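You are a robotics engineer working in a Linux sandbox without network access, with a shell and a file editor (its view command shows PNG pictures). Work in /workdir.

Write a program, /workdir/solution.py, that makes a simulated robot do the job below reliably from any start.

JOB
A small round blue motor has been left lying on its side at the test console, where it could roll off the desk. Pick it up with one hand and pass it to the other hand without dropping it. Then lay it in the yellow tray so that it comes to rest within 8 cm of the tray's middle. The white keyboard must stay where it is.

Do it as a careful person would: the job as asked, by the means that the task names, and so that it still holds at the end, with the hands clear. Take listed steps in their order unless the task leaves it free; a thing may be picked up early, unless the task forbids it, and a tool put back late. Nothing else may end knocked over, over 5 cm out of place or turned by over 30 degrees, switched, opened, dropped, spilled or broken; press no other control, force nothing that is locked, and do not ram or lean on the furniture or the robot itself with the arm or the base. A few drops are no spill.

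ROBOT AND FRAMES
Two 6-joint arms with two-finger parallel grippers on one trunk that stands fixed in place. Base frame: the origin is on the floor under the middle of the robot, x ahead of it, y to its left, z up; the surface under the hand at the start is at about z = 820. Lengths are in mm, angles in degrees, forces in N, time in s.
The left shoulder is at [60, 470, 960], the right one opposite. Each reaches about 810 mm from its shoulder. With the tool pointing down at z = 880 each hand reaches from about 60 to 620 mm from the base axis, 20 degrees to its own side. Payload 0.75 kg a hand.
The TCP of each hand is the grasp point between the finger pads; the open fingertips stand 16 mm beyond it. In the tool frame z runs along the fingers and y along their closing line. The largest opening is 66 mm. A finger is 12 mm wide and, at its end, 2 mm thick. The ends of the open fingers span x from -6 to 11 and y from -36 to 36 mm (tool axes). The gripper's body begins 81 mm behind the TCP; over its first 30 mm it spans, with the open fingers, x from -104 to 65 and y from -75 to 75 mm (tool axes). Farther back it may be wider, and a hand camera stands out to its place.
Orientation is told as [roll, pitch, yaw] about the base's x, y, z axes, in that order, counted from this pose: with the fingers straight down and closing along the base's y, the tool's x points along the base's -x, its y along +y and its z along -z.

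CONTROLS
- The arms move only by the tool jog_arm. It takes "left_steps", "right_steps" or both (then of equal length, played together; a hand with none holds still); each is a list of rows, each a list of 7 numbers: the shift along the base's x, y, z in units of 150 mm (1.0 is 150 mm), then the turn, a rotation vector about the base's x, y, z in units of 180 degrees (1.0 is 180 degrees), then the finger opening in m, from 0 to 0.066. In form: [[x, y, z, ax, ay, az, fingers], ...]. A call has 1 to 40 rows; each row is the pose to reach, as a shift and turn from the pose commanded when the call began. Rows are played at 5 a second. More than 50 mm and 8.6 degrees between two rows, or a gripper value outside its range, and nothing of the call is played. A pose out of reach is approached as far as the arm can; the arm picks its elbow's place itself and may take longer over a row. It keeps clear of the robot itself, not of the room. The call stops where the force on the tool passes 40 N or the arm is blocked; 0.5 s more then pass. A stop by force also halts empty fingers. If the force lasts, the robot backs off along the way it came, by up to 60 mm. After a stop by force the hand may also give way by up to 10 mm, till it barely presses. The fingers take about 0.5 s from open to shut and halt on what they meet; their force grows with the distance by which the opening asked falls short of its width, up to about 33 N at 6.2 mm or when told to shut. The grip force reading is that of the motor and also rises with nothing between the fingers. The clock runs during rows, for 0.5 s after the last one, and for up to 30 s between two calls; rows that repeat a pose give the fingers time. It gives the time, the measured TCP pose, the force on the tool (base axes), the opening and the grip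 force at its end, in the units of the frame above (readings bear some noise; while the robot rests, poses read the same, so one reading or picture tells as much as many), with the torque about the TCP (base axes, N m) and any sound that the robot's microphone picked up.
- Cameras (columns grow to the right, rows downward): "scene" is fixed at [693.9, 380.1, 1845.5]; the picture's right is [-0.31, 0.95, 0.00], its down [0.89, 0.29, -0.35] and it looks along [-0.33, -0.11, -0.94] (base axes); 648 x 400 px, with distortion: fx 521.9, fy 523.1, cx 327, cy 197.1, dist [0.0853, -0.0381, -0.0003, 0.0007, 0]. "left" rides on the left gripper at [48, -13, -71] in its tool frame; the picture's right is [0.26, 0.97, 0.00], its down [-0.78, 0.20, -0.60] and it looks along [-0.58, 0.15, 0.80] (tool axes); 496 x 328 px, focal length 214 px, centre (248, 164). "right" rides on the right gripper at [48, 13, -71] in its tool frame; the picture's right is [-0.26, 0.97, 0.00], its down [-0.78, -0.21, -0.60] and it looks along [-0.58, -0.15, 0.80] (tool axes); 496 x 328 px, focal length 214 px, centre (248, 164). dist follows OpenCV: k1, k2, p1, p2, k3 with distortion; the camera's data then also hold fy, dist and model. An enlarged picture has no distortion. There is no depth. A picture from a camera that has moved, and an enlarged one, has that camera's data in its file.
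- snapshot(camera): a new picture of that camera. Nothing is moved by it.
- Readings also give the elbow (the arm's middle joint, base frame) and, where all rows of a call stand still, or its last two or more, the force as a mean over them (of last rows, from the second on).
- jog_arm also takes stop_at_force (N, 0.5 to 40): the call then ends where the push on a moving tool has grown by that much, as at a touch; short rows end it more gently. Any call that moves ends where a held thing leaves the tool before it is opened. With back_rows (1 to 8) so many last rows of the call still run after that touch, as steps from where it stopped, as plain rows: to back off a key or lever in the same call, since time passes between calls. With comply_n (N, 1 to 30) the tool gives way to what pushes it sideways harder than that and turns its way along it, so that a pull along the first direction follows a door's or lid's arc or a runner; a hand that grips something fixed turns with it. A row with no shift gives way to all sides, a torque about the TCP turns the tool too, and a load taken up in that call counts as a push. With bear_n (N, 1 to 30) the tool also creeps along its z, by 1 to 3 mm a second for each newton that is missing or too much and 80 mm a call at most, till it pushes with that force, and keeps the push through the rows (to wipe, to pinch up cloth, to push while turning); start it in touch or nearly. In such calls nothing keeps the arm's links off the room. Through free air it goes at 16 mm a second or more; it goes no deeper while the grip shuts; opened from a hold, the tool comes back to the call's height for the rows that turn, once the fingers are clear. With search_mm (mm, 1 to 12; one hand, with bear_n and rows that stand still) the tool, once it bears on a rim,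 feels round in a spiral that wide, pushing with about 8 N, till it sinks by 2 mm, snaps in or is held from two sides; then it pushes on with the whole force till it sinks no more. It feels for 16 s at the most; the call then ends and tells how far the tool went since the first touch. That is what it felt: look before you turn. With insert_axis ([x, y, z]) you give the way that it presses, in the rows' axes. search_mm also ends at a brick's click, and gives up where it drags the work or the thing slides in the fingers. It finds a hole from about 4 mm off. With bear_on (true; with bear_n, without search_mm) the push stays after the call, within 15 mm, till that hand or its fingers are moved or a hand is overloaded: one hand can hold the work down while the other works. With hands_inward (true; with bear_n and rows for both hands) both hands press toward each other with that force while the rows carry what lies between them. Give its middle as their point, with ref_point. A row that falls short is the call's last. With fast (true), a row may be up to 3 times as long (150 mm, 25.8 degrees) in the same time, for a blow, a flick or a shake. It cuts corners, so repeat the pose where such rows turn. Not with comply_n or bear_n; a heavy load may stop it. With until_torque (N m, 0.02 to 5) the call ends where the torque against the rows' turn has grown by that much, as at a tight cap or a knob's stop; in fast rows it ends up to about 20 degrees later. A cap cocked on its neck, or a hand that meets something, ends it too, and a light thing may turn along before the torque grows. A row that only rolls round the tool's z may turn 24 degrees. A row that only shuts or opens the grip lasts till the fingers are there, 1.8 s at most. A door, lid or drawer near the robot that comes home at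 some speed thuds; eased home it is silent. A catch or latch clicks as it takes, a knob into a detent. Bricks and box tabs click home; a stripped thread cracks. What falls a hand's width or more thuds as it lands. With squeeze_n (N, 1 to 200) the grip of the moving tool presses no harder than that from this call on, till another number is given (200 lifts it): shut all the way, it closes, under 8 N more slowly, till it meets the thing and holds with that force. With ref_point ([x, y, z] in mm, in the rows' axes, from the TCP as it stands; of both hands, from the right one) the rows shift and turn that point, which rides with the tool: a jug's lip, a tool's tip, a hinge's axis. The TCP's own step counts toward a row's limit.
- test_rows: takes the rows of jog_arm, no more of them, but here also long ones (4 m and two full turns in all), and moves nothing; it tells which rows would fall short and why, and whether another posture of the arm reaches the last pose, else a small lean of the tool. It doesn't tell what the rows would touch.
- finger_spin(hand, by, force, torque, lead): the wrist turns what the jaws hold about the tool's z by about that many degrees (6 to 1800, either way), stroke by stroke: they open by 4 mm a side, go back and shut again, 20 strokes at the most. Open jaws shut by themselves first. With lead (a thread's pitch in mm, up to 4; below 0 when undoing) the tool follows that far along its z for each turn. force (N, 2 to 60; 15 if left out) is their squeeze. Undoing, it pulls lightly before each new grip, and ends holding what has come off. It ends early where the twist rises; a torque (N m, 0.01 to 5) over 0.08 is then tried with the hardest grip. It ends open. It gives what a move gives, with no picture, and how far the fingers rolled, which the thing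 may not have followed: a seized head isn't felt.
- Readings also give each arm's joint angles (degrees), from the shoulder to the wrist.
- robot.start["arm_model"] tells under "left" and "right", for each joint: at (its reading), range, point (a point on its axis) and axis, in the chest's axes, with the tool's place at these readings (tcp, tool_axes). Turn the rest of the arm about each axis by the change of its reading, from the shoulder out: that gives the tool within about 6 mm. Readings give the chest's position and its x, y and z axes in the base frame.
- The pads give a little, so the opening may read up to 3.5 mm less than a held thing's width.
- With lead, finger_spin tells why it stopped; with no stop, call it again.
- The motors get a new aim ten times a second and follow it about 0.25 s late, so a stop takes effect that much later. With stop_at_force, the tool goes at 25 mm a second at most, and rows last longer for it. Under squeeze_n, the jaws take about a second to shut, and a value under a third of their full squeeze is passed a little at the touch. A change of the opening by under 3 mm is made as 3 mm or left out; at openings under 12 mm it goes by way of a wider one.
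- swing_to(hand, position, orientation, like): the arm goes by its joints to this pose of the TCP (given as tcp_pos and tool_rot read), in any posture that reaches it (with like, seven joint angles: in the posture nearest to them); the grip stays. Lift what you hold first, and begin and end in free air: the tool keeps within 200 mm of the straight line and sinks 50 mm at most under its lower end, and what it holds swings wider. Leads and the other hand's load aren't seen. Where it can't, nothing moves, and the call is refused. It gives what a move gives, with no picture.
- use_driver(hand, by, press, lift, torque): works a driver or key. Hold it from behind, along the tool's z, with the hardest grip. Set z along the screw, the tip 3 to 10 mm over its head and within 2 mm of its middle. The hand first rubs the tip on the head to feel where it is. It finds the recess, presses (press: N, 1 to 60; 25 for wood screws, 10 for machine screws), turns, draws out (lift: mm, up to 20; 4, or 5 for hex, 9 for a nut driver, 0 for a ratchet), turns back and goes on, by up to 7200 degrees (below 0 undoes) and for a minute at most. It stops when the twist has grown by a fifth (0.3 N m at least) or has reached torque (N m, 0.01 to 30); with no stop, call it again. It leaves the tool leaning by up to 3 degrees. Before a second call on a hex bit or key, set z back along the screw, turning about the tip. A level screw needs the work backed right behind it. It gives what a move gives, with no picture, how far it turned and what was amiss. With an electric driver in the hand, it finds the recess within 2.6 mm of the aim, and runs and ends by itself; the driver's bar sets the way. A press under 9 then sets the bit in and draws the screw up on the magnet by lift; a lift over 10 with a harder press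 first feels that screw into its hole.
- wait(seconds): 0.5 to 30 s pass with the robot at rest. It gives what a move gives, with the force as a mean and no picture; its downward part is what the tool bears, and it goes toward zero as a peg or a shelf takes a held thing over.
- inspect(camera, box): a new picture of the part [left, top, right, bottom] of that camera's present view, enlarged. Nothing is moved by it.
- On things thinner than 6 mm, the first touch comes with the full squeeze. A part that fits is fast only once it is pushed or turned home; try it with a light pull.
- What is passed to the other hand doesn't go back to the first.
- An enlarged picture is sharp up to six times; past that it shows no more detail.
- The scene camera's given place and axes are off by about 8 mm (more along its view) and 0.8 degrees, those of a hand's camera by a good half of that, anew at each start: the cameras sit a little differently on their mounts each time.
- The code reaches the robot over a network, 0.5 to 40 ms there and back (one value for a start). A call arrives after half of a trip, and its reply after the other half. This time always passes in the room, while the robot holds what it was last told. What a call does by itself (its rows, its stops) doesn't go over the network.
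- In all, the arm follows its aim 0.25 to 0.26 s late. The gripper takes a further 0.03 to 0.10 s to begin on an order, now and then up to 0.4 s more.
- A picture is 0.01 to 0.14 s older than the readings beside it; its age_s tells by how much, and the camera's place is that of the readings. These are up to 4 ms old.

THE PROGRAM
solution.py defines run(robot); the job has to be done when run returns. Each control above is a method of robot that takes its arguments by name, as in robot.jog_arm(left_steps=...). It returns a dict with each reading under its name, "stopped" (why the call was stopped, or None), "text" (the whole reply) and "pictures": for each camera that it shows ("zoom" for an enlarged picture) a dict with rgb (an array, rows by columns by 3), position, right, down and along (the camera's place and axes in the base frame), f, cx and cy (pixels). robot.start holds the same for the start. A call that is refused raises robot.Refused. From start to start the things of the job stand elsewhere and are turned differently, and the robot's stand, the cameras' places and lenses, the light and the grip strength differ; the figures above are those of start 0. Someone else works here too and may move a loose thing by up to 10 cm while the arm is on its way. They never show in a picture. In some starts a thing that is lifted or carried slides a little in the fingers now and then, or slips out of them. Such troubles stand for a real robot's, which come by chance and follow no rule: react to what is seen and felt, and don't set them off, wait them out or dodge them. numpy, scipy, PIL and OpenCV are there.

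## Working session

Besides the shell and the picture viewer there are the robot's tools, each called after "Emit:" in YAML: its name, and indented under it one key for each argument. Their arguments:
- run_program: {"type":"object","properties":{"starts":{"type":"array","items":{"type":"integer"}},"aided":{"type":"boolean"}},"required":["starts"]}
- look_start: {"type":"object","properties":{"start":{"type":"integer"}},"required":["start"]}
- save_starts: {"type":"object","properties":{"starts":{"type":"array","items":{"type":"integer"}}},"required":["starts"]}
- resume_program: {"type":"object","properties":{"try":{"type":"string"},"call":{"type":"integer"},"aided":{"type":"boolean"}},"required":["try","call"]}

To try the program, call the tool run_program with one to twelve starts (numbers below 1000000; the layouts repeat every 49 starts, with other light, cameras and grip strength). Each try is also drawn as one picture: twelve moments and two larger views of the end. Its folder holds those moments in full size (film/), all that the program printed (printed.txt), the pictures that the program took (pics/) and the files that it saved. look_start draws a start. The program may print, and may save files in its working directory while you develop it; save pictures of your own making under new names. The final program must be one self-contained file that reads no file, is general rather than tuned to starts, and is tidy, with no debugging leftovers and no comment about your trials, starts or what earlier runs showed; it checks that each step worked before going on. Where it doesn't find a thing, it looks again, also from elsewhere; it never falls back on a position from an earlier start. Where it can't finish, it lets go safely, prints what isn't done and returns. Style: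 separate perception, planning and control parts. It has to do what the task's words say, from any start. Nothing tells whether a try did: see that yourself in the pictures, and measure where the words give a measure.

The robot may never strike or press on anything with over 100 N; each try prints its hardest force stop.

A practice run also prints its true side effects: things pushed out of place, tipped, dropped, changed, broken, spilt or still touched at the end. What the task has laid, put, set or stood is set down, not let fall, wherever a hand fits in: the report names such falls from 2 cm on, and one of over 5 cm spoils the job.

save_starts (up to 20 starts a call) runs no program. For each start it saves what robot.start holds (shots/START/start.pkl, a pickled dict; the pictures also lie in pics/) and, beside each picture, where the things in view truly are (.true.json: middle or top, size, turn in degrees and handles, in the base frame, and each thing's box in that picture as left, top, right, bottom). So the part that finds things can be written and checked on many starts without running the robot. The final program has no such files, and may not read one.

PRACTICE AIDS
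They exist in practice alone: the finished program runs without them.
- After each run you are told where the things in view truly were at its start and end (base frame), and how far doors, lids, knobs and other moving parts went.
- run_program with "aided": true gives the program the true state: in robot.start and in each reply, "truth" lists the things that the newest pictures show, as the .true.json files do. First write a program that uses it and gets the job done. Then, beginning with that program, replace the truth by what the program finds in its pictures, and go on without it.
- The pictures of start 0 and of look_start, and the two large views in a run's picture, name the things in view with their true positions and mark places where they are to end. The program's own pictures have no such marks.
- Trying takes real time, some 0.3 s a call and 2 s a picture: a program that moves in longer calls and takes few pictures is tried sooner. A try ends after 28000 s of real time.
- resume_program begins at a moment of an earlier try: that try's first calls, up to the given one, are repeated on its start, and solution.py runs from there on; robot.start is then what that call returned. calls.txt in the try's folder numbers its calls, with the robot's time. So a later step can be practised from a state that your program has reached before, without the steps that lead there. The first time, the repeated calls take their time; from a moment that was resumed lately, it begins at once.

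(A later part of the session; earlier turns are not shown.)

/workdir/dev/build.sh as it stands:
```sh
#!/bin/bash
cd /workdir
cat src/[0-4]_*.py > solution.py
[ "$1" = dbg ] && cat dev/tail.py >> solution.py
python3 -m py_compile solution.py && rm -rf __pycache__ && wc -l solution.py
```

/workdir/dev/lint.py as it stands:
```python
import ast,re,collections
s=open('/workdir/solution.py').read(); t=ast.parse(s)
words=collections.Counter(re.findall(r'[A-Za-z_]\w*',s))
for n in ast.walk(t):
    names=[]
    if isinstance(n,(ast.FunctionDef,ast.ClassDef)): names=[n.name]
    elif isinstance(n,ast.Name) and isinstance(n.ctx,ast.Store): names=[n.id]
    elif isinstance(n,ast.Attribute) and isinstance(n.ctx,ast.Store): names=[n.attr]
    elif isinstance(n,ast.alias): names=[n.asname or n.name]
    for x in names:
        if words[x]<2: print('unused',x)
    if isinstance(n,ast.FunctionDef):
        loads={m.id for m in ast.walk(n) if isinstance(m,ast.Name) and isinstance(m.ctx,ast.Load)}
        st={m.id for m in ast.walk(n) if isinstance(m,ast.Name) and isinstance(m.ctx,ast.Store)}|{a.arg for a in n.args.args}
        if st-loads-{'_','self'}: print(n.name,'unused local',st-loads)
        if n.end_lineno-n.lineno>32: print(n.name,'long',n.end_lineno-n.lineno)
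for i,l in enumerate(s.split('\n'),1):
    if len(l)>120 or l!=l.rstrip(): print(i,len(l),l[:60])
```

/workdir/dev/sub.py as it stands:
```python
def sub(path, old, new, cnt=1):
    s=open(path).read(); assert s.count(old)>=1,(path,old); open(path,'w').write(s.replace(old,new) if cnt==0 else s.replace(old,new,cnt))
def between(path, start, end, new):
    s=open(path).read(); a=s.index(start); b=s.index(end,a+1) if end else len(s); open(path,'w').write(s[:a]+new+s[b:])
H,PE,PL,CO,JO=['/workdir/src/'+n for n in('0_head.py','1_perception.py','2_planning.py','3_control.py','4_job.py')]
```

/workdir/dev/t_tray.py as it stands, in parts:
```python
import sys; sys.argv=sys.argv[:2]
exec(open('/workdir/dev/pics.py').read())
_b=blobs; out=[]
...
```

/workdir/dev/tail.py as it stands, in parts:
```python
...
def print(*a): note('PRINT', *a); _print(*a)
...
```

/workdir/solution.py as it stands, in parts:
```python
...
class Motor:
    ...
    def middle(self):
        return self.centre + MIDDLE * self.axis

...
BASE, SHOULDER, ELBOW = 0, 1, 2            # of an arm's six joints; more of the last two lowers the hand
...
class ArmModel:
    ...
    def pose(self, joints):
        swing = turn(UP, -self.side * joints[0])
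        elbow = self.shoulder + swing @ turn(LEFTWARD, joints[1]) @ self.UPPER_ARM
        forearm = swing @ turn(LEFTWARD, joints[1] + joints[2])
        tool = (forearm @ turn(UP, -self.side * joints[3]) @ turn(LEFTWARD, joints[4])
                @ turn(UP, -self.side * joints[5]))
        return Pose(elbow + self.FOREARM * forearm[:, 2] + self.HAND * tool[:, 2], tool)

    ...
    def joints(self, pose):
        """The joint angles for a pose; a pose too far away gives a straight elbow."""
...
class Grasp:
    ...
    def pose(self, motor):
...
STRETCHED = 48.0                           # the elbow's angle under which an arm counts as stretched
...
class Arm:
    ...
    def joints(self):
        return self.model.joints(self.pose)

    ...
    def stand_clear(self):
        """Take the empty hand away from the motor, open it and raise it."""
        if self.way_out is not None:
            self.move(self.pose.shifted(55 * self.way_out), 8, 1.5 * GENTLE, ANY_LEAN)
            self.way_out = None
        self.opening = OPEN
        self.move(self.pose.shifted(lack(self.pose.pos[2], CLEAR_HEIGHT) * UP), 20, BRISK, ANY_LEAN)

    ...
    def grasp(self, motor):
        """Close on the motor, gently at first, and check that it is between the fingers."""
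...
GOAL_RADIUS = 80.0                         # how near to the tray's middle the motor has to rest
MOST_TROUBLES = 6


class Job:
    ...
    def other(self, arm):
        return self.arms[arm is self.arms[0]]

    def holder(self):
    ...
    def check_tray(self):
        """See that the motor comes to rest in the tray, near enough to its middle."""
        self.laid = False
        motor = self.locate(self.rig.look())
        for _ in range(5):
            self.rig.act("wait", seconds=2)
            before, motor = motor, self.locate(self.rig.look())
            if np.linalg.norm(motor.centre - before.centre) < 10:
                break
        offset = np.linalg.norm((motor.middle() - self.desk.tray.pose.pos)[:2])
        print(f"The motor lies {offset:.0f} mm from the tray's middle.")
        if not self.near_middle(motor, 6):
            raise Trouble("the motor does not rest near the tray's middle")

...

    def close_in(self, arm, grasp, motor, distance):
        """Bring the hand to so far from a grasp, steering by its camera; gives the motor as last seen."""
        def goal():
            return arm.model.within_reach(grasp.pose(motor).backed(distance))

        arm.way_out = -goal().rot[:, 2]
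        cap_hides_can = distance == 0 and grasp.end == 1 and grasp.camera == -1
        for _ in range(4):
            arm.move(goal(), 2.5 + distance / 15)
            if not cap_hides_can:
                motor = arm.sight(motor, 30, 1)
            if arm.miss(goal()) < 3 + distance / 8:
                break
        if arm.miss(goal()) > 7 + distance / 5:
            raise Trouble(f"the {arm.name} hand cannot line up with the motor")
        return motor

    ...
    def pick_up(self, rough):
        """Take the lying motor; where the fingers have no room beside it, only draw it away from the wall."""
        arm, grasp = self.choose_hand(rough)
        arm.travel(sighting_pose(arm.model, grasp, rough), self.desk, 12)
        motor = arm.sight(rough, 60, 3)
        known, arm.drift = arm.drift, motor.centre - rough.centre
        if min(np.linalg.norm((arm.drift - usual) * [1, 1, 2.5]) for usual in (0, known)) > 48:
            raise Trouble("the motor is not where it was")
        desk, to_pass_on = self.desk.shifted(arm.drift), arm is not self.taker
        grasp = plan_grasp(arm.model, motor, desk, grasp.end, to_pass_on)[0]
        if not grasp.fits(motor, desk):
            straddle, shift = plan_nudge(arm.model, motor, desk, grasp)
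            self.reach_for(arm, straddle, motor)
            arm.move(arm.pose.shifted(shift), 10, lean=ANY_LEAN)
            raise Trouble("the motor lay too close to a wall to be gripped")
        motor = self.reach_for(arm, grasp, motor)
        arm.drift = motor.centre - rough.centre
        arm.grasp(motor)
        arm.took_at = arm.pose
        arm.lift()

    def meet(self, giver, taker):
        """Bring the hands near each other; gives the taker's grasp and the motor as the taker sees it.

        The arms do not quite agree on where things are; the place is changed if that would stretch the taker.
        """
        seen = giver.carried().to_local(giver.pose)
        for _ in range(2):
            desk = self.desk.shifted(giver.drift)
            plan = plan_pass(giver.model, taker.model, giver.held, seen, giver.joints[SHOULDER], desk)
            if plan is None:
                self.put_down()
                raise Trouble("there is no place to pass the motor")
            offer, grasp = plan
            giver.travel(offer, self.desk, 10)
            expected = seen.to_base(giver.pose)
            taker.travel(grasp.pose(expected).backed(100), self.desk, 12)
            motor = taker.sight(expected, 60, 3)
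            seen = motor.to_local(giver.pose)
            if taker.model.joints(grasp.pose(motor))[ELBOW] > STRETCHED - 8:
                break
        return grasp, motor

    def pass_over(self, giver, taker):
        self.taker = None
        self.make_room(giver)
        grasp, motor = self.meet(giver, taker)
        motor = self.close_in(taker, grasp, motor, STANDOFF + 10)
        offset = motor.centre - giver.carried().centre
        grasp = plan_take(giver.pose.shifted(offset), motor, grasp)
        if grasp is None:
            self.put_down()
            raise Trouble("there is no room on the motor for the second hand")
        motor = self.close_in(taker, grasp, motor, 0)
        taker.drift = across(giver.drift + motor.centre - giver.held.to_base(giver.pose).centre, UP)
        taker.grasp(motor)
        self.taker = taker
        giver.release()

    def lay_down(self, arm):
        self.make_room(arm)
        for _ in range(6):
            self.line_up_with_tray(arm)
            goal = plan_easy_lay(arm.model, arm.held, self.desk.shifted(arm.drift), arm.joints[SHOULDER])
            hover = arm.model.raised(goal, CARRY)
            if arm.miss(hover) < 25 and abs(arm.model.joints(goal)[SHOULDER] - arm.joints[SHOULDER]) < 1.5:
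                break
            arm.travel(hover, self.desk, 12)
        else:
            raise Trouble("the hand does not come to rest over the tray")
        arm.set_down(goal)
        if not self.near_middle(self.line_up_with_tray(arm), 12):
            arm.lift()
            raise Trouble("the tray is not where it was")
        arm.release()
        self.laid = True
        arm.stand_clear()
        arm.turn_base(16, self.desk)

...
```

```bash
cd /workdir && cat > /tmp/e.py <<'E'
import sys; sys.path.insert(0,'/workdir/dev')
from sub import *
sub(JO,'''        """See that the motor comes to rest in the tray, near enough to its middle."""
        self.laid = False
''','''        """See that the hand is clear and the motor comes to rest in the tray, near enough to its middle."""
        self.taker.stand_clear()
        self.laid = False
''')
sub(JO,'''        return self.arms[arm is self.arms[0]]
''','''        return next(other for other in self.arms if other is not arm)
''')
sub(JO,'''where the fingers have no room beside it, only draw it away from the wall."""''','''where the fingers have no room beside it, only swing it away from the wall."""''')
sub(JO,'''            if taker.model.joints(grasp.pose(motor))[ELBOW] > STRETCHED - 8:''','''            if taker.model.joints(grasp.pose(motor))[ELBOW] > TAKER_ELBOW:''')
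sub(JO,'''MOST_TROUBLES = 6
''','''TAKER_ELBOW = 40.0                         # the least angle of the elbow with which the motor is taken over
MOST_TROUBLES = 6                          # before the job is given up
''')
sub(JO,'''    def close_in(self, arm, grasp, motor, distance):''','''    def close_in(self, arm, grasp, motor, distance):''')
sub(JO,'''    def pass_over(self, giver, taker):
''','''    def pass_over(self, giver, taker):
        """The giver lets go only when the taker has the motor between its fingers."""
''')
sub(JO,'''    def lay_down(self, arm):
''','''    def lay_down(self, arm):
        """Hover over the tray, lower the motor till it bears, see that it is in place and let go."""
''')
E
python3 /tmp/e.py; dev/build.sh; python3 dev/lint.py; grep -n "note(\|pickle\|truth\|MODE\|open(" solution.py; rm -rf dev/src_v4; cp -r src dev/src_v4; python3 -c "
print([49*k+L for k,L in zip((101,2202,3303,404,5505,6606,7707,808,9909,11010,12111,13212),(7,35,10,13,17,8,26,24,1,4,16,29))])"
```

```text
1491 solution.py
plan_lay long 36
plan_pass long 36
[4956, 107933, 161857, 19809, 269762, 323702, 377669, 39616, 485542, 539494, 593455, 647417]
```

Emit:
run_program:
  starts: [4956,107933,161857,19809,269762,323702,377669,39616,485542,539494,593455,647417]

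```text
start 4956: the program ran to its end; ended at 104 s after 59 calls; force stops 0; side effects: none; picture: runs/034_start4956/film.png
truly, at the start (base frame, mm): small motor middle [669.0, 261.0, 863.0], turned -90.0 degrees; hold tray middle [603.0, 36.0, 840.0], turned -167.0 degrees; keyboard middle [690.0, 407.0, 833.0], turned -94.0 degrees; blue pliers handle middle [531.0, -250.0, 828.0], turned to 0.0 degrees (shut 0.0, open 16.0); crimping pliers middle [553.0, -226.0, 828.0], turned 82.0 degrees; mouse middle [530.0, 697.0, 836.0], turned -90.0 degrees
truly, at the end (base frame, mm): small motor middle [582.0, 29.0, 847.0], turned -133.0 degrees; hold tray middle [603.0, 36.0, 840.0], turned -167.0 degrees; keyboard middle [690.0, 407.0, 833.0], turned -94.0 degrees; enter key middle [668.0, 350.0, 841.0], slid to -0.0 (shut 0.0, open 4.0); console emergency stop middle [954.0, 335.0, 915.0], slid to 0.0 (shut 0.0, open 8.0); stop button middle [965.0, 400.0, 896.0], slid to -0.0 (shut 0.0, open 4.0); console enable switch middle [961.0, 640.0, 903.0], turned to 90.0 degrees (shut 0.0, open 90.0); mouse middle [530.0, 697.0, 836.0], turned -90.0 degrees; crimping pliers middle [553.0, -226.0, 828.0], turned 82.0 degrees
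truly, parts that move: blue pliers handle turns from 0 (shut) to 16 (open) degrees: 0 at the start, 0 to 0 on the way, 0 at the end; enter key slides from 0 (shut) to 4 (open) mm: -0 at the start, -0 to -0 on the way, -0 at the end; faster button slides from 0 (shut) to 4 (open) mm: -0 at the start, -0 to -0 on the way, -0 at the end; slower button slides from 0 (shut) to 4 (open) mm: -0 at the start, -0 to -0 on the way, -0 at the end; console emergency stop slides from 0 (shut) to 8 (open) mm: 0 at the start, 0 to 0 on the way, 0 at the end; console enable switch turns from 0 (shut) to 90 (open) degrees: 90 at the start, 90 to 90 on the way, 90 at the end; stop button slides from 0 (shut) to 4 (open) mm: -0 at the start, -0 to -0 on the way, -0 at the end
The motor lies 21 mm from the tray's middle.
Done: the motor has been picked up, passed and laid in the tray.

start 107933: the program ran to its end; ended at 111 s after 63 calls; force stops 0; side effects: none; picture: runs/034_start107933/film.png
truly, at the start (base frame, mm): small motor middle [715.0, 234.0, 863.0], turned -90.0 degrees; hold tray middle [570.0, 11.0, 840.0], turned -74.0 degrees; keyboard middle [736.0, 380.0, 833.0], turned -94.0 degrees; mouse middle [576.0, 670.0, 836.0], turned -90.0 degrees; blue pliers handle middle [577.0, -277.0, 828.0], turned to 0.0 degrees (shut 0.0, open 16.0); crimping pliers middle [599.0, -253.0, 828.0], turned 82.0 degrees
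truly, at the end (base frame, mm): small motor middle [571.0, 8.0, 847.0], turned -149.0 degrees; hold tray middle [570.0, 11.0, 840.0], turned -74.0 degrees; keyboard middle [736.0, 380.0, 833.0], turned -94.0 degrees; enter key middle [714.0, 323.0, 841.0], slid to -0.0 (shut 0.0, open 4.0); console emergency stop middle [954.0, 285.0, 915.0], slid to 0.0 (shut 0.0, open 8.0); stop button middle [964.0, 350.0, 896.0], slid to -0.0 (shut 0.0, open 4.0); start button middle [964.0, 405.0, 896.0], slid to -0.0 (shut 0.0, open 4.0); faster button middle [964.0, 460.0, 896.0], slid to -0.0 (shut 0.0, open 4.0); slower button middle [964.0, 515.0, 896.0], slid to -0.0 (shut 0.0, open 4.0); console enable switch middle [961.0, 590.0, 903.0], turned to 90.0 degrees (shut 0.0, open 90.0); mouse middle [576.0, 670.0, 836.0], turned -90.0 degrees
truly, parts that move: blue pliers handle turns from 0 (shut) to 16 (open) degrees: 0 at the start, 0 to 0 on the way, 0 at the end; enter key slides from 0 (shut) to 4 (open) mm: -0 at the start, -0 to -0 on the way, -0 at the end; console emergency stop slides from 0 (shut) to 8 (open) mm: 0 at the start, 0 to 0 on the way, 0 at the end; stop button slides from 0 (shut) to 4 (open) mm: -0 at the start, -0 to -0 on the way, -0 at the end; start button slides from 0 (shut) to 4 (open) mm: -0 at the start, -0 to -0 on the way, -0 at the end; faster button slides from 0 (shut) to 4 (open) mm: -0 at the start, -0 to -0 on the way, -0 at the end; slower button slides from 0 (shut) to 4 (open) mm: -0 at the start, -0 to -0 on the way, -0 at the end; console enable switch turns from 0 (shut) to 90 (open) degrees: 90 at the start, 90 to 90 on the way, 90 at the end
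The motor lies 1 mm from the tray's middle.
Done: the motor has been picked up, passed and laid in the tray.

start 161857: the program ran to its end; ended at 106 s after 60 calls; force stops 0; side effects: none; picture: runs/034_start161857/film.png
truly, at the start (base frame, mm): small motor middle [638.0, 284.0, 863.0], turned -90.0 degrees; hold tray middle [552.0, 58.0, 840.0], turned 13.0 degrees; keyboard middle [659.0, 430.0, 833.0], turned -94.0 degrees; mouse middle [499.0, 720.0, 836.0], turned -90.0 degrees; blue pliers handle middle [500.0, -227.0, 828.0], turned to 0.0 degrees (shut 0.0, open 16.0); crimping pliers middle [522.0, -203.0, 828.0], turned 82.0 degrees
truly, at the end (base frame, mm): small motor middle [554.0, 54.0, 847.0], turned -126.0 degrees; hold tray middle [552.0, 58.0, 840.0], turned 13.0 degrees; keyboard middle [659.0, 430.0, 833.0], turned -94.0 degrees; enter key middle [637.0, 373.0, 841.0], slid to -0.0 (shut 0.0, open 4.0); start button middle [965.0, 455.0, 896.0], slid to -0.0 (shut 0.0, open 4.0); faster button middle [965.0, 510.0, 896.0], slid to -0.0 (shut 0.0, open 4.0); slower button middle [965.0, 565.0, 896.0], slid to -0.0 (shut 0.0, open 4.0); mouse middle [499.0, 720.0, 836.0], turned -90.0 degrees; crimping pliers middle [522.0, -203.0, 828.0], turned 82.0 degrees
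truly, parts that move: blue pliers handle turns from 0 (shut) to 16 (open) degrees: 0 at the start, 0 to 0 on the way, 0 at the end; enter key slides from 0 (shut) to 4 (open) mm: -0 at the start, -0 to -0 on the way, -0 at the end; slower button slides from 0 (shut) to 4 (open) mm: -0 at the start, -0 to -0 on the way, -0 at the end; console emergency stop slides from 0 (shut) to 8 (open) mm: 0 at the start, 0 to 0 on the way, 0 at the end; console enable switch turns from 0 (shut) to 90 (open) degrees: 90 at the start, 90 to 90 on the way, 90 at the end; start button slides from 0 (shut) to 4 (open) mm: -0 at the start, -0 to -0 on the way, -0 at the end; stop button slides from 0 (shut) to 4 (open) mm: -0 at the start, -0 to -0 on the way, -0 at the end; faster button slides from 0 (shut) to 4 (open) mm: -0 at the start, -0 to -0 on the way, -0 at the end
The motor lies 4 mm from the tray's middle.
Done: the motor has been picked up, passed and laid in the tray.

start 19809: the program ran to its end; ended at 99 s after 56 calls; force stops 0; side effects: none; picture: runs/034_start19809/film.png
truly, at the start (base frame, mm): small motor middle [653.0, 234.0, 863.0], turned -90.0 degrees; hold tray middle [582.0, 50.0, 840.0], turned 178.0 degrees; keyboard middle [674.0, 380.0, 833.0], turned -94.0 degrees; mouse middle [514.0, 670.0, 836.0], turned -90.0 degrees; blue pliers handle middle [515.0, -277.0, 828.0], turned to 0.0 degrees (shut 0.0, open 16.0); crimping pliers middle [537.0, -253.0, 828.0], turned 82.0 degrees
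truly, at the end (base frame, mm): small motor middle [566.0, 41.0, 847.0], turned -125.0 degrees; hold tray middle [582.0, 50.0, 840.0], turned 178.0 degrees; keyboard middle [674.0, 380.0, 833.0], turned -94.0 degrees; enter key middle [652.0, 323.0, 841.0], slid to -0.0 (shut 0.0, open 4.0); stop button middle [915.0, 350.0, 896.0], slid to -0.0 (shut 0.0, open 4.0); start button middle [915.0, 405.0, 896.0], slid to -0.0 (shut 0.0, open 4.0); faster button middle [915.0, 460.0, 896.0], slid to -0.0 (shut 0.0, open 4.0); console enable switch middle [911.0, 590.0, 903.0], turned to 90.0 degrees (shut 0.0, open 90.0); mouse middle [514.0, 670.0, 836.0], turned -90.0 degrees; monitor middle [1100.0, 317.0, 1152.0], turned -90.0 degrees
truly, parts that move: blue pliers handle turns from 0 (shut) to 16 (open) degrees: 0 at the start, 0 to 0 on the way, 0 at the end; enter key slides from 0 (shut) to 4 (open) mm: -0 at the start, -0 to -0 on the way, -0 at the end; faster button slides from 0 (shut) to 4 (open) mm: -0 at the start, -0 to -0 on the way, -0 at the end; slower button slides from 0 (shut) to 4 (open) mm: -0 at the start, -0 to -0 on the way, -0 at the end; console enable switch turns from 0 (shut) to 90 (open) degrees: 90 at the start, 90 to 90 on the way, 90 at the end; console emergency stop slides from 0 (shut) to 8 (open) mm: 0 at the start, 0 to 0 on the way, 0 at the end; stop button slides from 0 (shut) to 4 (open) mm: -0 at the start, -0 to -0 on the way, -0 at the end; start button slides from 0 (shut) to 4 (open) mm: -0 at the start, -0 to -0 on the way, -0 at the end
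The motor lies 16 mm from the tray's middle.
Done: the motor has been picked up, passed and laid in the tray.

start 269762: the program ran to its end; ended at 104 s after 59 calls; force stops 0; side effects: none; picture: runs/034_start269762/film.png
truly, at the start (base frame, mm): small motor middle [663.0, 234.0, 863.0], turned -90.0 degrees; hold tray middle [588.0, 20.0, 840.0], turned 12.0 degrees; keyboard middle [684.0, 380.0, 833.0], turned -94.0 degrees; mouse middle [524.0, 670.0, 836.0], turned -90.0 degrees; blue pliers handle middle [525.0, -277.0, 828.0], turned to 0.0 degrees (shut 0.0, open 16.0); crimping pliers middle [547.0, -253.0, 828.0], turned 82.0 degrees
truly, at the end (base frame, mm): small motor middle [587.0, 26.0, 847.0], turned -131.0 degrees; hold tray middle [588.0, 20.0, 840.0], turned 12.0 degrees; keyboard middle [684.0, 380.0, 833.0], turned -94.0 degrees; enter key middle [662.0, 323.0, 841.0], slid to -0.0 (shut 0.0, open 4.0); console emergency stop middle [904.0, 285.0, 915.0], slid to 0.0 (shut 0.0, open 8.0); stop button middle [915.0, 350.0, 896.0], slid to -0.0 (shut 0.0, open 4.0); start button middle [915.0, 405.0, 896.0], slid to -0.0 (shut 0.0, open 4.0); faster button middle [915.0, 460.0, 896.0], slid to -0.0 (shut 0.0, open 4.0); slower button middle [915.0, 515.0, 896.0], slid to -0.0 (shut 0.0, open 4.0); console enable switch middle [911.0, 590.0, 903.0], turned to 90.0 degrees (shut 0.0, open 90.0); mouse middle [524.0, 670.0, 836.0], turned -90.0 degrees; monitor middle [1100.0, 317.0, 1152.0], turned -90.0 degrees
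truly, parts that move: blue pliers handle turns from 0 (shut) to 16 (open) degrees: 0 at the start, 0 to 0 on the way, 0 at the end; enter key slides from 0 (shut) to 4 (open) mm: -0 at the start, -0 to -0 on the way, -0 at the end; slower button slides from 0 (shut) to 4 (open) mm: -0 at the start, -0 to -0 on the way, -0 at the end; console enable switch turns from 0 (shut) to 90 (open) degrees: 90 at the start, 90 to 90 on the way, 90 at the end; console emergency stop slides from 0 (shut) to 8 (open) mm: 0 at the start, 0 to 0 on the way, 0 at the end; stop button slides from 0 (shut) to 4 (open) mm: -0 at the start, -0 to -0 on the way, -0 at the end; start button slides from 0 (shut) to 4 (open) mm: -0 at the start, -0 to -0 on the way, -0 at the end; faster button slides from 0 (shut) to 4 (open) mm: -0 at the start, -0 to -0 on the way, -0 at the end
The motor lies 7 mm from the tray's middle.
Done: the motor has been picked up, passed and laid in the tray.

start 323702: the program ran to its end; ended at 116 s after 64 calls; force stops 0; side effects: none; picture: runs/034_start323702/film.png
truly, at the start (base frame, mm): small motor middle [639.0, 234.0, 863.0], turned -90.0 degrees; hold tray middle [605.0, 22.0, 840.0], turned 19.0 degrees; keyboard middle [660.0, 380.0, 833.0], turned -94.0 degrees; mouse middle [500.0, 670.0, 836.0], turned -90.0 degrees; blue pliers handle middle [501.0, -277.0, 828.0], turned to 0.0 degrees (shut 0.0, open 16.0); crimping pliers middle [523.0, -253.0, 828.0], turned 82.0 degrees
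truly, at the end (base frame, mm): small motor middle [586.0, 11.0, 847.0], turned -138.0 degrees; hold tray middle [605.0, 22.0, 840.0], turned 19.0 degrees; keyboard middle [660.0, 380.0, 833.0], turned -94.0 degrees; enter key middle [638.0, 323.0, 841.0], slid to -0.0 (shut 0.0, open 4.0); console emergency stop middle [954.0, 285.0, 915.0], slid to 0.0 (shut 0.0, open 8.0); stop button middle [964.0, 350.0, 896.0], slid to -0.0 (shut 0.0, open 4.0); start button middle [964.0, 405.0, 896.0], slid to -0.0 (shut 0.0, open 4.0); faster button middle [964.0, 460.0, 896.0], slid to -0.0 (shut 0.0, open 4.0); console enable switch middle [961.0, 590.0, 903.0], turned to 90.0 degrees (shut 0.0, open 90.0); mouse middle [500.0, 670.0, 836.0], turned -90.0 degrees; crimping pliers middle [523.0, -253.0, 828.0], turned 82.0 degrees; blue pliers handle middle [501.0, -277.0, 828.0], turned to 0.0 degrees (shut 0.0, open 16.0)
truly, parts that move: blue pliers handle turns from 0 (shut) to 16 (open) degrees: 0 at the start, 0 to 0 on the way, 0 at the end; enter key slides from 0 (shut) to 4 (open) mm: -0 at the start, -0 to -0 on the way, -0 at the end; faster button slides from 0 (shut) to 4 (open) mm: -0 at the start, -0 to -0 on the way, -0 at the end; slower button slides from 0 (shut) to 4 (open) mm: -0 at the start, -0 to -0 on the way, -0 at the end; console emergency stop slides from 0 (shut) to 8 (open) mm: 0 at the start, 0 to 0 on the way, 0 at the end; console enable switch turns from 0 (shut) to 90 (open) degrees: 90 at the start, 90 to 90 on the way, 90 at the end; stop button slides from 0 (shut) to 4 (open) mm: -0 at the start, -0 to -0 on the way, -0 at the end; start button slides from 0 (shut) to 4 (open) mm: -0 at the start, -0 to -0 on the way, -0 at the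 end
The motor lies 21 mm from the tray's middle.
Done: the motor has been picked up, passed and laid in the tray.

start 377669: the program ran to its end; ended at 96 s after 59 calls; force stops 0; side effects: none; picture: runs/034_start377669/film.png
truly, at the start (base frame, mm): small motor middle [538.0, 234.0, 863.0], turned -90.0 degrees; hold tray middle [445.0, -8.0, 840.0], turned -93.0 degrees; keyboard middle [559.0, 380.0, 833.0], turned -94.0 degrees; mouse middle [399.0, 670.0, 836.0], turned -90.0 degrees; blue pliers handle middle [400.0, -277.0, 828.0], turned to 0.0 degrees (shut 0.0, open 16.0); crimping pliers middle [422.0, -253.0, 828.0], turned 82.0 degrees
truly, at the end (base frame, mm): small motor middle [471.0, -12.0, 847.0], turned -103.0 degrees; hold tray middle [445.0, -8.0, 840.0], turned -93.0 degrees; keyboard middle [559.0, 380.0, 833.0], turned -94.0 degrees; enter key middle [537.0, 323.0, 841.0], slid to -0.0 (shut 0.0, open 4.0); crimping pliers middle [422.0, -253.0, 828.0], turned 82.0 degrees; blue pliers handle middle [400.0, -277.0, 828.0], turned to 0.0 degrees (shut 0.0, open 16.0)
truly, parts that move: blue pliers handle turns from 0 (shut) to 16 (open) degrees: 0 at the start, 0 to 0 on the way, 0 at the end; enter key slides from 0 (shut) to 4 (open) mm: -0 at the start, -0 to -0 on the way, -0 at the end; console emergency stop slides from 0 (shut) to 8 (open) mm: 0 at the start, 0 to 0 on the way, 0 at the end; console enable switch turns from 0 (shut) to 90 (open) degrees: 90 at the start, 90 to 90 on the way, 90 at the end; stop button slides from 0 (shut) to 4 (open) mm: -0 at the start, -0 to -0 on the way, -0 at the end
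The motor lies 14 mm from the tray's middle.
Done: the motor has been picked up, passed and laid in the tray.

start 39616: the program ran to its end; ended at 91 s after 56 calls; force stops 0; side effects: none; picture: runs/034_start39616/film.png
truly, at the start (base frame, mm): small motor middle [583.0, 184.0, 863.0], turned -90.0 degrees; hold tray middle [497.0, -74.0, 840.0], turned 174.0 degrees; keyboard middle [604.0, 330.0, 833.0], turned -94.0 degrees; mouse middle [444.0, 620.0, 836.0], turned -90.0 degrees; blue pliers handle middle [445.0, -327.0, 828.0], turned to 0.0 degrees (shut 0.0, open 16.0); crimping pliers middle [467.0, -303.0, 828.0], turned 82.0 degrees
truly, at the end (base frame, mm): small motor middle [504.0, -72.0, 847.0], turned 169.0 degrees; hold tray middle [497.0, -74.0, 840.0], turned 174.0 degrees; keyboard middle [604.0, 330.0, 833.0], turned -94.0 degrees; enter key middle [582.0, 273.0, 841.0], slid to -0.0 (shut 0.0, open 4.0); console emergency stop middle [904.0, 235.0, 915.0], slid to 0.0 (shut 0.0, open 8.0); crimping pliers middle [467.0, -303.0, 828.0], turned 82.0 degrees; blue pliers handle middle [445.0, -327.0, 828.0], turned to 0.0 degrees (shut 0.0, open 16.0); mouse middle [444.0, 620.0, 836.0], turned -90.0 degrees
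truly, parts that move: blue pliers handle turns from 0 (shut) to 16 (open) degrees: 0 at the start, 0 to 0 on the way, 0 at the end; enter key slides from 0 (shut) to 4 (open) mm: -0 at the start, -0 to -0 on the way, -0 at the end; slower button slides from 0 (shut) to 4 (open) mm: -0 at the start, -0 to -0 on the way, -0 at the end; console emergency stop slides from 0 (shut) to 8 (open) mm: 0 at the start, 0 to 0 on the way, 0 at the end; stop button slides from 0 (shut) to 4 (open) mm: -0 at the start, -0 to -0 on the way, -0 at the end; console enable switch turns from 0 (shut) to 90 (open) degrees: 90 at the start, 90 to 90 on the way, 90 at the end; start button slides from 0 (shut) to 4 (open) mm: -0 at the start, -0 to -0 on the way, -0 at the end; faster button slides from 0 (shut) to 4 (open) mm: -0 at the start, -0 to -0 on the way, -0 at the end
The motor lies 6 mm from the tray's middle.
Done: the motor has been picked up, passed and laid in the tray.

start 485542: the program ran to its end; ended at 103 s after 60 calls; force stops 0; side effects: none; picture: runs/034_start485542/film.png
truly, at the start (base frame, mm): small motor middle [605.0, 284.0, 863.0], turned -90.0 degrees; hold tray middle [552.0, 40.0, 840.0], turned 18.0 degrees; keyboard middle [626.0, 430.0, 833.0], turned -94.0 degrees; mouse middle [466.0, 720.0, 836.0], turned -90.0 degrees; blue pliers handle middle [467.0, -227.0, 828.0], turned to 0.0 degrees (shut 0.0, open 16.0); crimping pliers middle [489.0, -203.0, 828.0], turned 82.0 degrees; signal lead middle [721.0, -221.0, 851.0]
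truly, at the end (base frame, mm): small motor middle [551.0, 41.0, 847.0], turned -125.0 degrees; hold tray middle [552.0, 40.0, 840.0], turned 18.0 degrees; keyboard middle [626.0, 430.0, 833.0], turned -94.0 degrees; enter key middle [604.0, 373.0, 841.0], slid to -0.0 (shut 0.0, open 4.0); console emergency stop middle [854.0, 335.0, 915.0], slid to 0.0 (shut 0.0, open 8.0); stop button middle [864.0, 400.0, 896.0], slid to -0.0 (shut 0.0, open 4.0); start button middle [864.0, 455.0, 896.0], slid to -0.0 (shut 0.0, open 4.0); faster button middle [864.0, 510.0, 896.0], slid to -0.0 (shut 0.0, open 4.0); slower button middle [864.0, 565.0, 896.0], slid to -0.0 (shut 0.0, open 4.0); console enable switch middle [861.0, 640.0, 903.0], turned to 90.0 degrees (shut 0.0, open 90.0); crimping pliers middle [489.0, -203.0, 828.0], turned 82.0 degrees; blue pliers handle middle [467.0, -227.0, 828.0], turned to 0.0 degrees (shut 0.0, open 16.0); monitor middle [1050.0, 368.0, 1152.0], turned -90.0 degrees; mouse middle [466.0, 720.0, 836.0], turned -90.0 degrees
truly, parts that move: blue pliers handle turns from 0 (shut) to 16 (open) degrees: 0 at the start, 0 to 0 on the way, 0 at the end; enter key slides from 0 (shut) to 4 (open) mm: -0 at the start, -0 to -0 on the way, -0 at the end; console emergency stop slides from 0 (shut) to 8 (open) mm: 0 at the start, 0 to 0 on the way, 0 at the end; stop button slides from 0 (shut) to 4 (open) mm: -0 at the start, -0 to -0 on the way, -0 at the end; start button slides from 0 (shut) to 4 (open) mm: -0 at the start, -0 to -0 on the way, -0 at the end; faster button slides from 0 (shut) to 4 (open) mm: -0 at the start, -0 to -0 on the way, -0 at the end; slower button slides from 0 (shut) to 4 (open) mm: -0 at the start, -0 to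 -0 on the way, -0 at the end; console enable switch turns from 0 (shut) to 90 (open) degrees: 90 at the start, 90 to 90 on the way, 90 at the end
The motor lies 2 mm from the tray's middle.
Done: the motor has been picked up, passed and laid in the tray.

start 539494: the program ran to its end; ended at 92 s after 57 calls; force stops 0; side effects: none; picture: runs/034_start539494/film.png
truly, at the start (base frame, mm): small motor middle [649.0, 184.0, 863.0], turned -90.0 degrees; hold tray middle [570.0, -62.0, 840.0], turned 176.0 degrees; keyboard middle [670.0, 330.0, 833.0], turned -94.0 degrees; blue pliers handle middle [511.0, -327.0, 828.0], turned to 0.0 degrees (shut 0.0, open 16.0); crimping pliers middle [533.0, -303.0, 828.0], turned 82.0 degrees; mouse middle [510.0, 620.0, 836.0], turned -90.0 degrees; signal lead middle [771.0, -321.0, 851.0]
truly, at the end (base frame, mm): small motor middle [566.0, -58.0, 847.0], turned -124.0 degrees; hold tray middle [570.0, -62.0, 840.0], turned 176.0 degrees; keyboard middle [670.0, 330.0, 833.0], turned -94.0 degrees; enter key middle [648.0, 273.0, 841.0], slid to -0.0 (shut 0.0, open 4.0); console emergency stop middle [904.0, 235.0, 915.0], slid to 0.0 (shut 0.0, open 8.0); stop button middle [914.0, 300.0, 896.0], slid to -0.0 (shut 0.0, open 4.0); start button middle [914.0, 355.0, 896.0], slid to -0.0 (shut 0.0, open 4.0); faster button middle [914.0, 410.0, 896.0], slid to -0.0 (shut 0.0, open 4.0); slower button middle [914.0, 465.0, 896.0], slid to -0.0 (shut 0.0, open 4.0); console enable switch middle [911.0, 540.0, 903.0], turned to 90.0 degrees (shut 0.0, open 90.0); mouse middle [510.0, 620.0, 836.0], turned -90.0 degrees; crimping pliers middle [533.0, -303.0, 828.0], turned 82.0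 degrees; blue pliers handle middle [511.0, -327.0, 828.0], turned to 0.0 degrees (shut 0.0, open 16.0); monitor middle [1100.0, 268.0, 1152.0], turned -90.0 degrees
truly, parts that move: blue pliers handle turns from 0 (shut) to 16 (open) degrees: 0 at the start, 0 to 0 on the way, 0 at the end; enter key slides from 0 (shut) to 4 (open) mm: -0 at the start, -0 to -0 on the way, -0 at the end; console emergency stop slides from 0 (shut) to 8 (open) mm: 0 at the start, 0 to 0 on the way, 0 at the end; stop button slides from 0 (shut) to 4 (open) mm: -0 at the start, -0 to -0 on the way, -0 at the end; start button slides from 0 (shut) to 4 (open) mm: -0 at the start, -0 to -0 on the way, -0 at the end; faster button slides from 0 (shut) to 4 (open) mm: -0 at the start, -0 to -0 on the way, -0 at the end; slower button slides from 0 (shut) to 4 (open) mm: -0 at the start, -0 to -0 on the way, -0 at the end; console enable switch turns from 0 (shut) to 90 (open) degrees: 90 at the start, 90 to 90 on the way, 90 at the end
The motor lies 6 mm from the tray's middle.
Done: the motor has been picked up, passed and laid in the tray.

start 593455: the program ran to its end; ended at 102 s after 56 calls; force stops 0; side effects: none; picture: runs/034_start593455/film.png
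truly, at the start (base frame, mm): small motor middle [655.0, 234.0, 863.0], turned -90.0 degrees; hold tray middle [510.0, 23.0, 840.0], turned -12.0 degrees; keyboard middle [676.0, 380.0, 833.0], turned -94.0 degrees; mouse middle [516.0, 670.0, 836.0], turned -90.0 degrees; blue pliers handle middle [517.0, -277.0, 828.0], turned to 0.0 degrees (shut 0.0, open 16.0); crimping pliers middle [539.0, -253.0, 828.0], turned 82.0 degrees
truly, at the end (base frame, mm): small motor middle [522.0, 22.0, 847.0], turned -155.0 degrees; hold tray middle [510.0, 23.0, 840.0], turned -12.0 degrees; keyboard middle [676.0, 380.0, 833.0], turned -94.0 degrees; enter key middle [654.0, 323.0, 841.0], slid to -0.0 (shut 0.0, open 4.0); console emergency stop middle [904.0, 285.0, 915.0], slid to 0.0 (shut 0.0, open 8.0); console enable switch middle [911.0, 590.0, 903.0], turned to 90.0 degrees (shut 0.0, open 90.0); mouse middle [516.0, 670.0, 836.0], turned -90.0 degrees
truly, parts that move: blue pliers handle turns from 0 (shut) to 16 (open) degrees: 0 at the start, 0 to 0 on the way, 0 at the end; enter key slides from 0 (shut) to 4 (open) mm: -0 at the start, -0 to -0 on the way, -0 at the end; console emergency stop slides from 0 (shut) to 8 (open) mm: 0 at the start, 0 to 0 on the way, 0 at the end; slower button slides from 0 (shut) to 4 (open) mm: -0 at the start, -0 to -0 on the way, -0 at the end; console enable switch turns from 0 (shut) to 90 (open) degrees: 90 at the start, 90 to 90 on the way, 90 at the end; stop button slides from 0 (shut) to 4 (open) mm: -0 at the start, -0 to -0 on the way, -0 at the end; start button slides from 0 (shut) to 4 (open) mm: -0 at the start, -0 to -0 on the way, -0 at the end; faster button slides from 0 (shut) to 4 (open) mm: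 -0 at the start, -0 to -0 on the way, -0 at the end
The motor lies 11 mm from the tray's middle.
Done: the motor has been picked up, passed and laid in the tray.

start 647417: the program ran to its end; ended at 92 s after 56 calls; force stops 0; side effects: none; picture: runs/034_start647417/film.png
truly, at the start (base frame, mm): small motor middle [538.0, 284.0, 863.0], turned -90.0 degrees; hold tray middle [503.0, 16.0, 840.0], turned 179.0 degrees; keyboard middle [559.0, 430.0, 833.0], turned -94.0 degrees; mouse middle [399.0, 720.0, 836.0], turned -90.0 degrees; blue pliers handle middle [400.0, -227.0, 828.0], turned to 0.0 degrees (shut 0.0, open 16.0); crimping pliers middle [422.0, -203.0, 828.0], turned 82.0 degrees; enter key middle [537.0, 373.0, 841.0], slid to -0.0 (shut 0.0, open 4.0)
truly, at the end (base frame, mm): small motor middle [499.0, 29.0, 847.0], turned -158.0 degrees; hold tray middle [503.0, 16.0, 840.0], turned 179.0 degrees; keyboard middle [559.0, 430.0, 833.0], turned -94.0 degrees; enter key middle [537.0, 373.0, 841.0], slid to -0.0 (shut 0.0, open 4.0); console emergency stop middle [854.0, 335.0, 915.0], slid to 0.0 (shut 0.0, open 8.0); console enable switch middle [861.0, 640.0, 903.0], turned to 90.0 degrees (shut 0.0, open 90.0); crimping pliers middle [422.0, -203.0, 828.0], turned 82.0 degrees; blue pliers handle middle [400.0, -227.0, 828.0], turned to 0.0 degrees (shut 0.0, open 16.0); monitor middle [1050.0, 367.0, 1152.0], turned -90.0 degrees
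truly, parts that move: blue pliers handle turns from 0 (shut) to 16 (open) degrees: 0 at the start, 0 to 0 on the way, 0 at the end; enter key slides from 0 (shut) to 4 (open) mm: -0 at the start, -0 to -0 on the way, -0 at the end; faster button slides from 0 (shut) to 4 (open) mm: -0 at the start, -0 to -0 on the way, -0 at the end; slower button slides from 0 (shut) to 4 (open) mm: -0 at the start, -0 to -0 on the way, -0 at the end; console emergency stop slides from 0 (shut) to 8 (open) mm: 0 at the start, 0 to 0 on the way, 0 at the end; stop button slides from 0 (shut) to 4 (open) mm: -0 at the start, -0 to -0 on the way, -0 at the end; start button slides from 0 (shut) to 4 (open) mm: -0 at the start, -0 to -0 on the way, -0 at the end; console enable switch turns from 0 (shut) to 90 (open) degrees: 90 at the start, 90 to 90 on the way, 90 at the end
The motor lies 16 mm from the tray's middle.
Done: the motor has been picked up, passed and laid in the tray.
```

```bash
cd /workdir && wc -l solution.py && md5sum solution.py && python3 dev/lint.py
```

```text
1491 solution.py
6a62f8ca7889a46bdf9044a226cac823  solution.py
plan_lay long 36
plan_pass long 36
```

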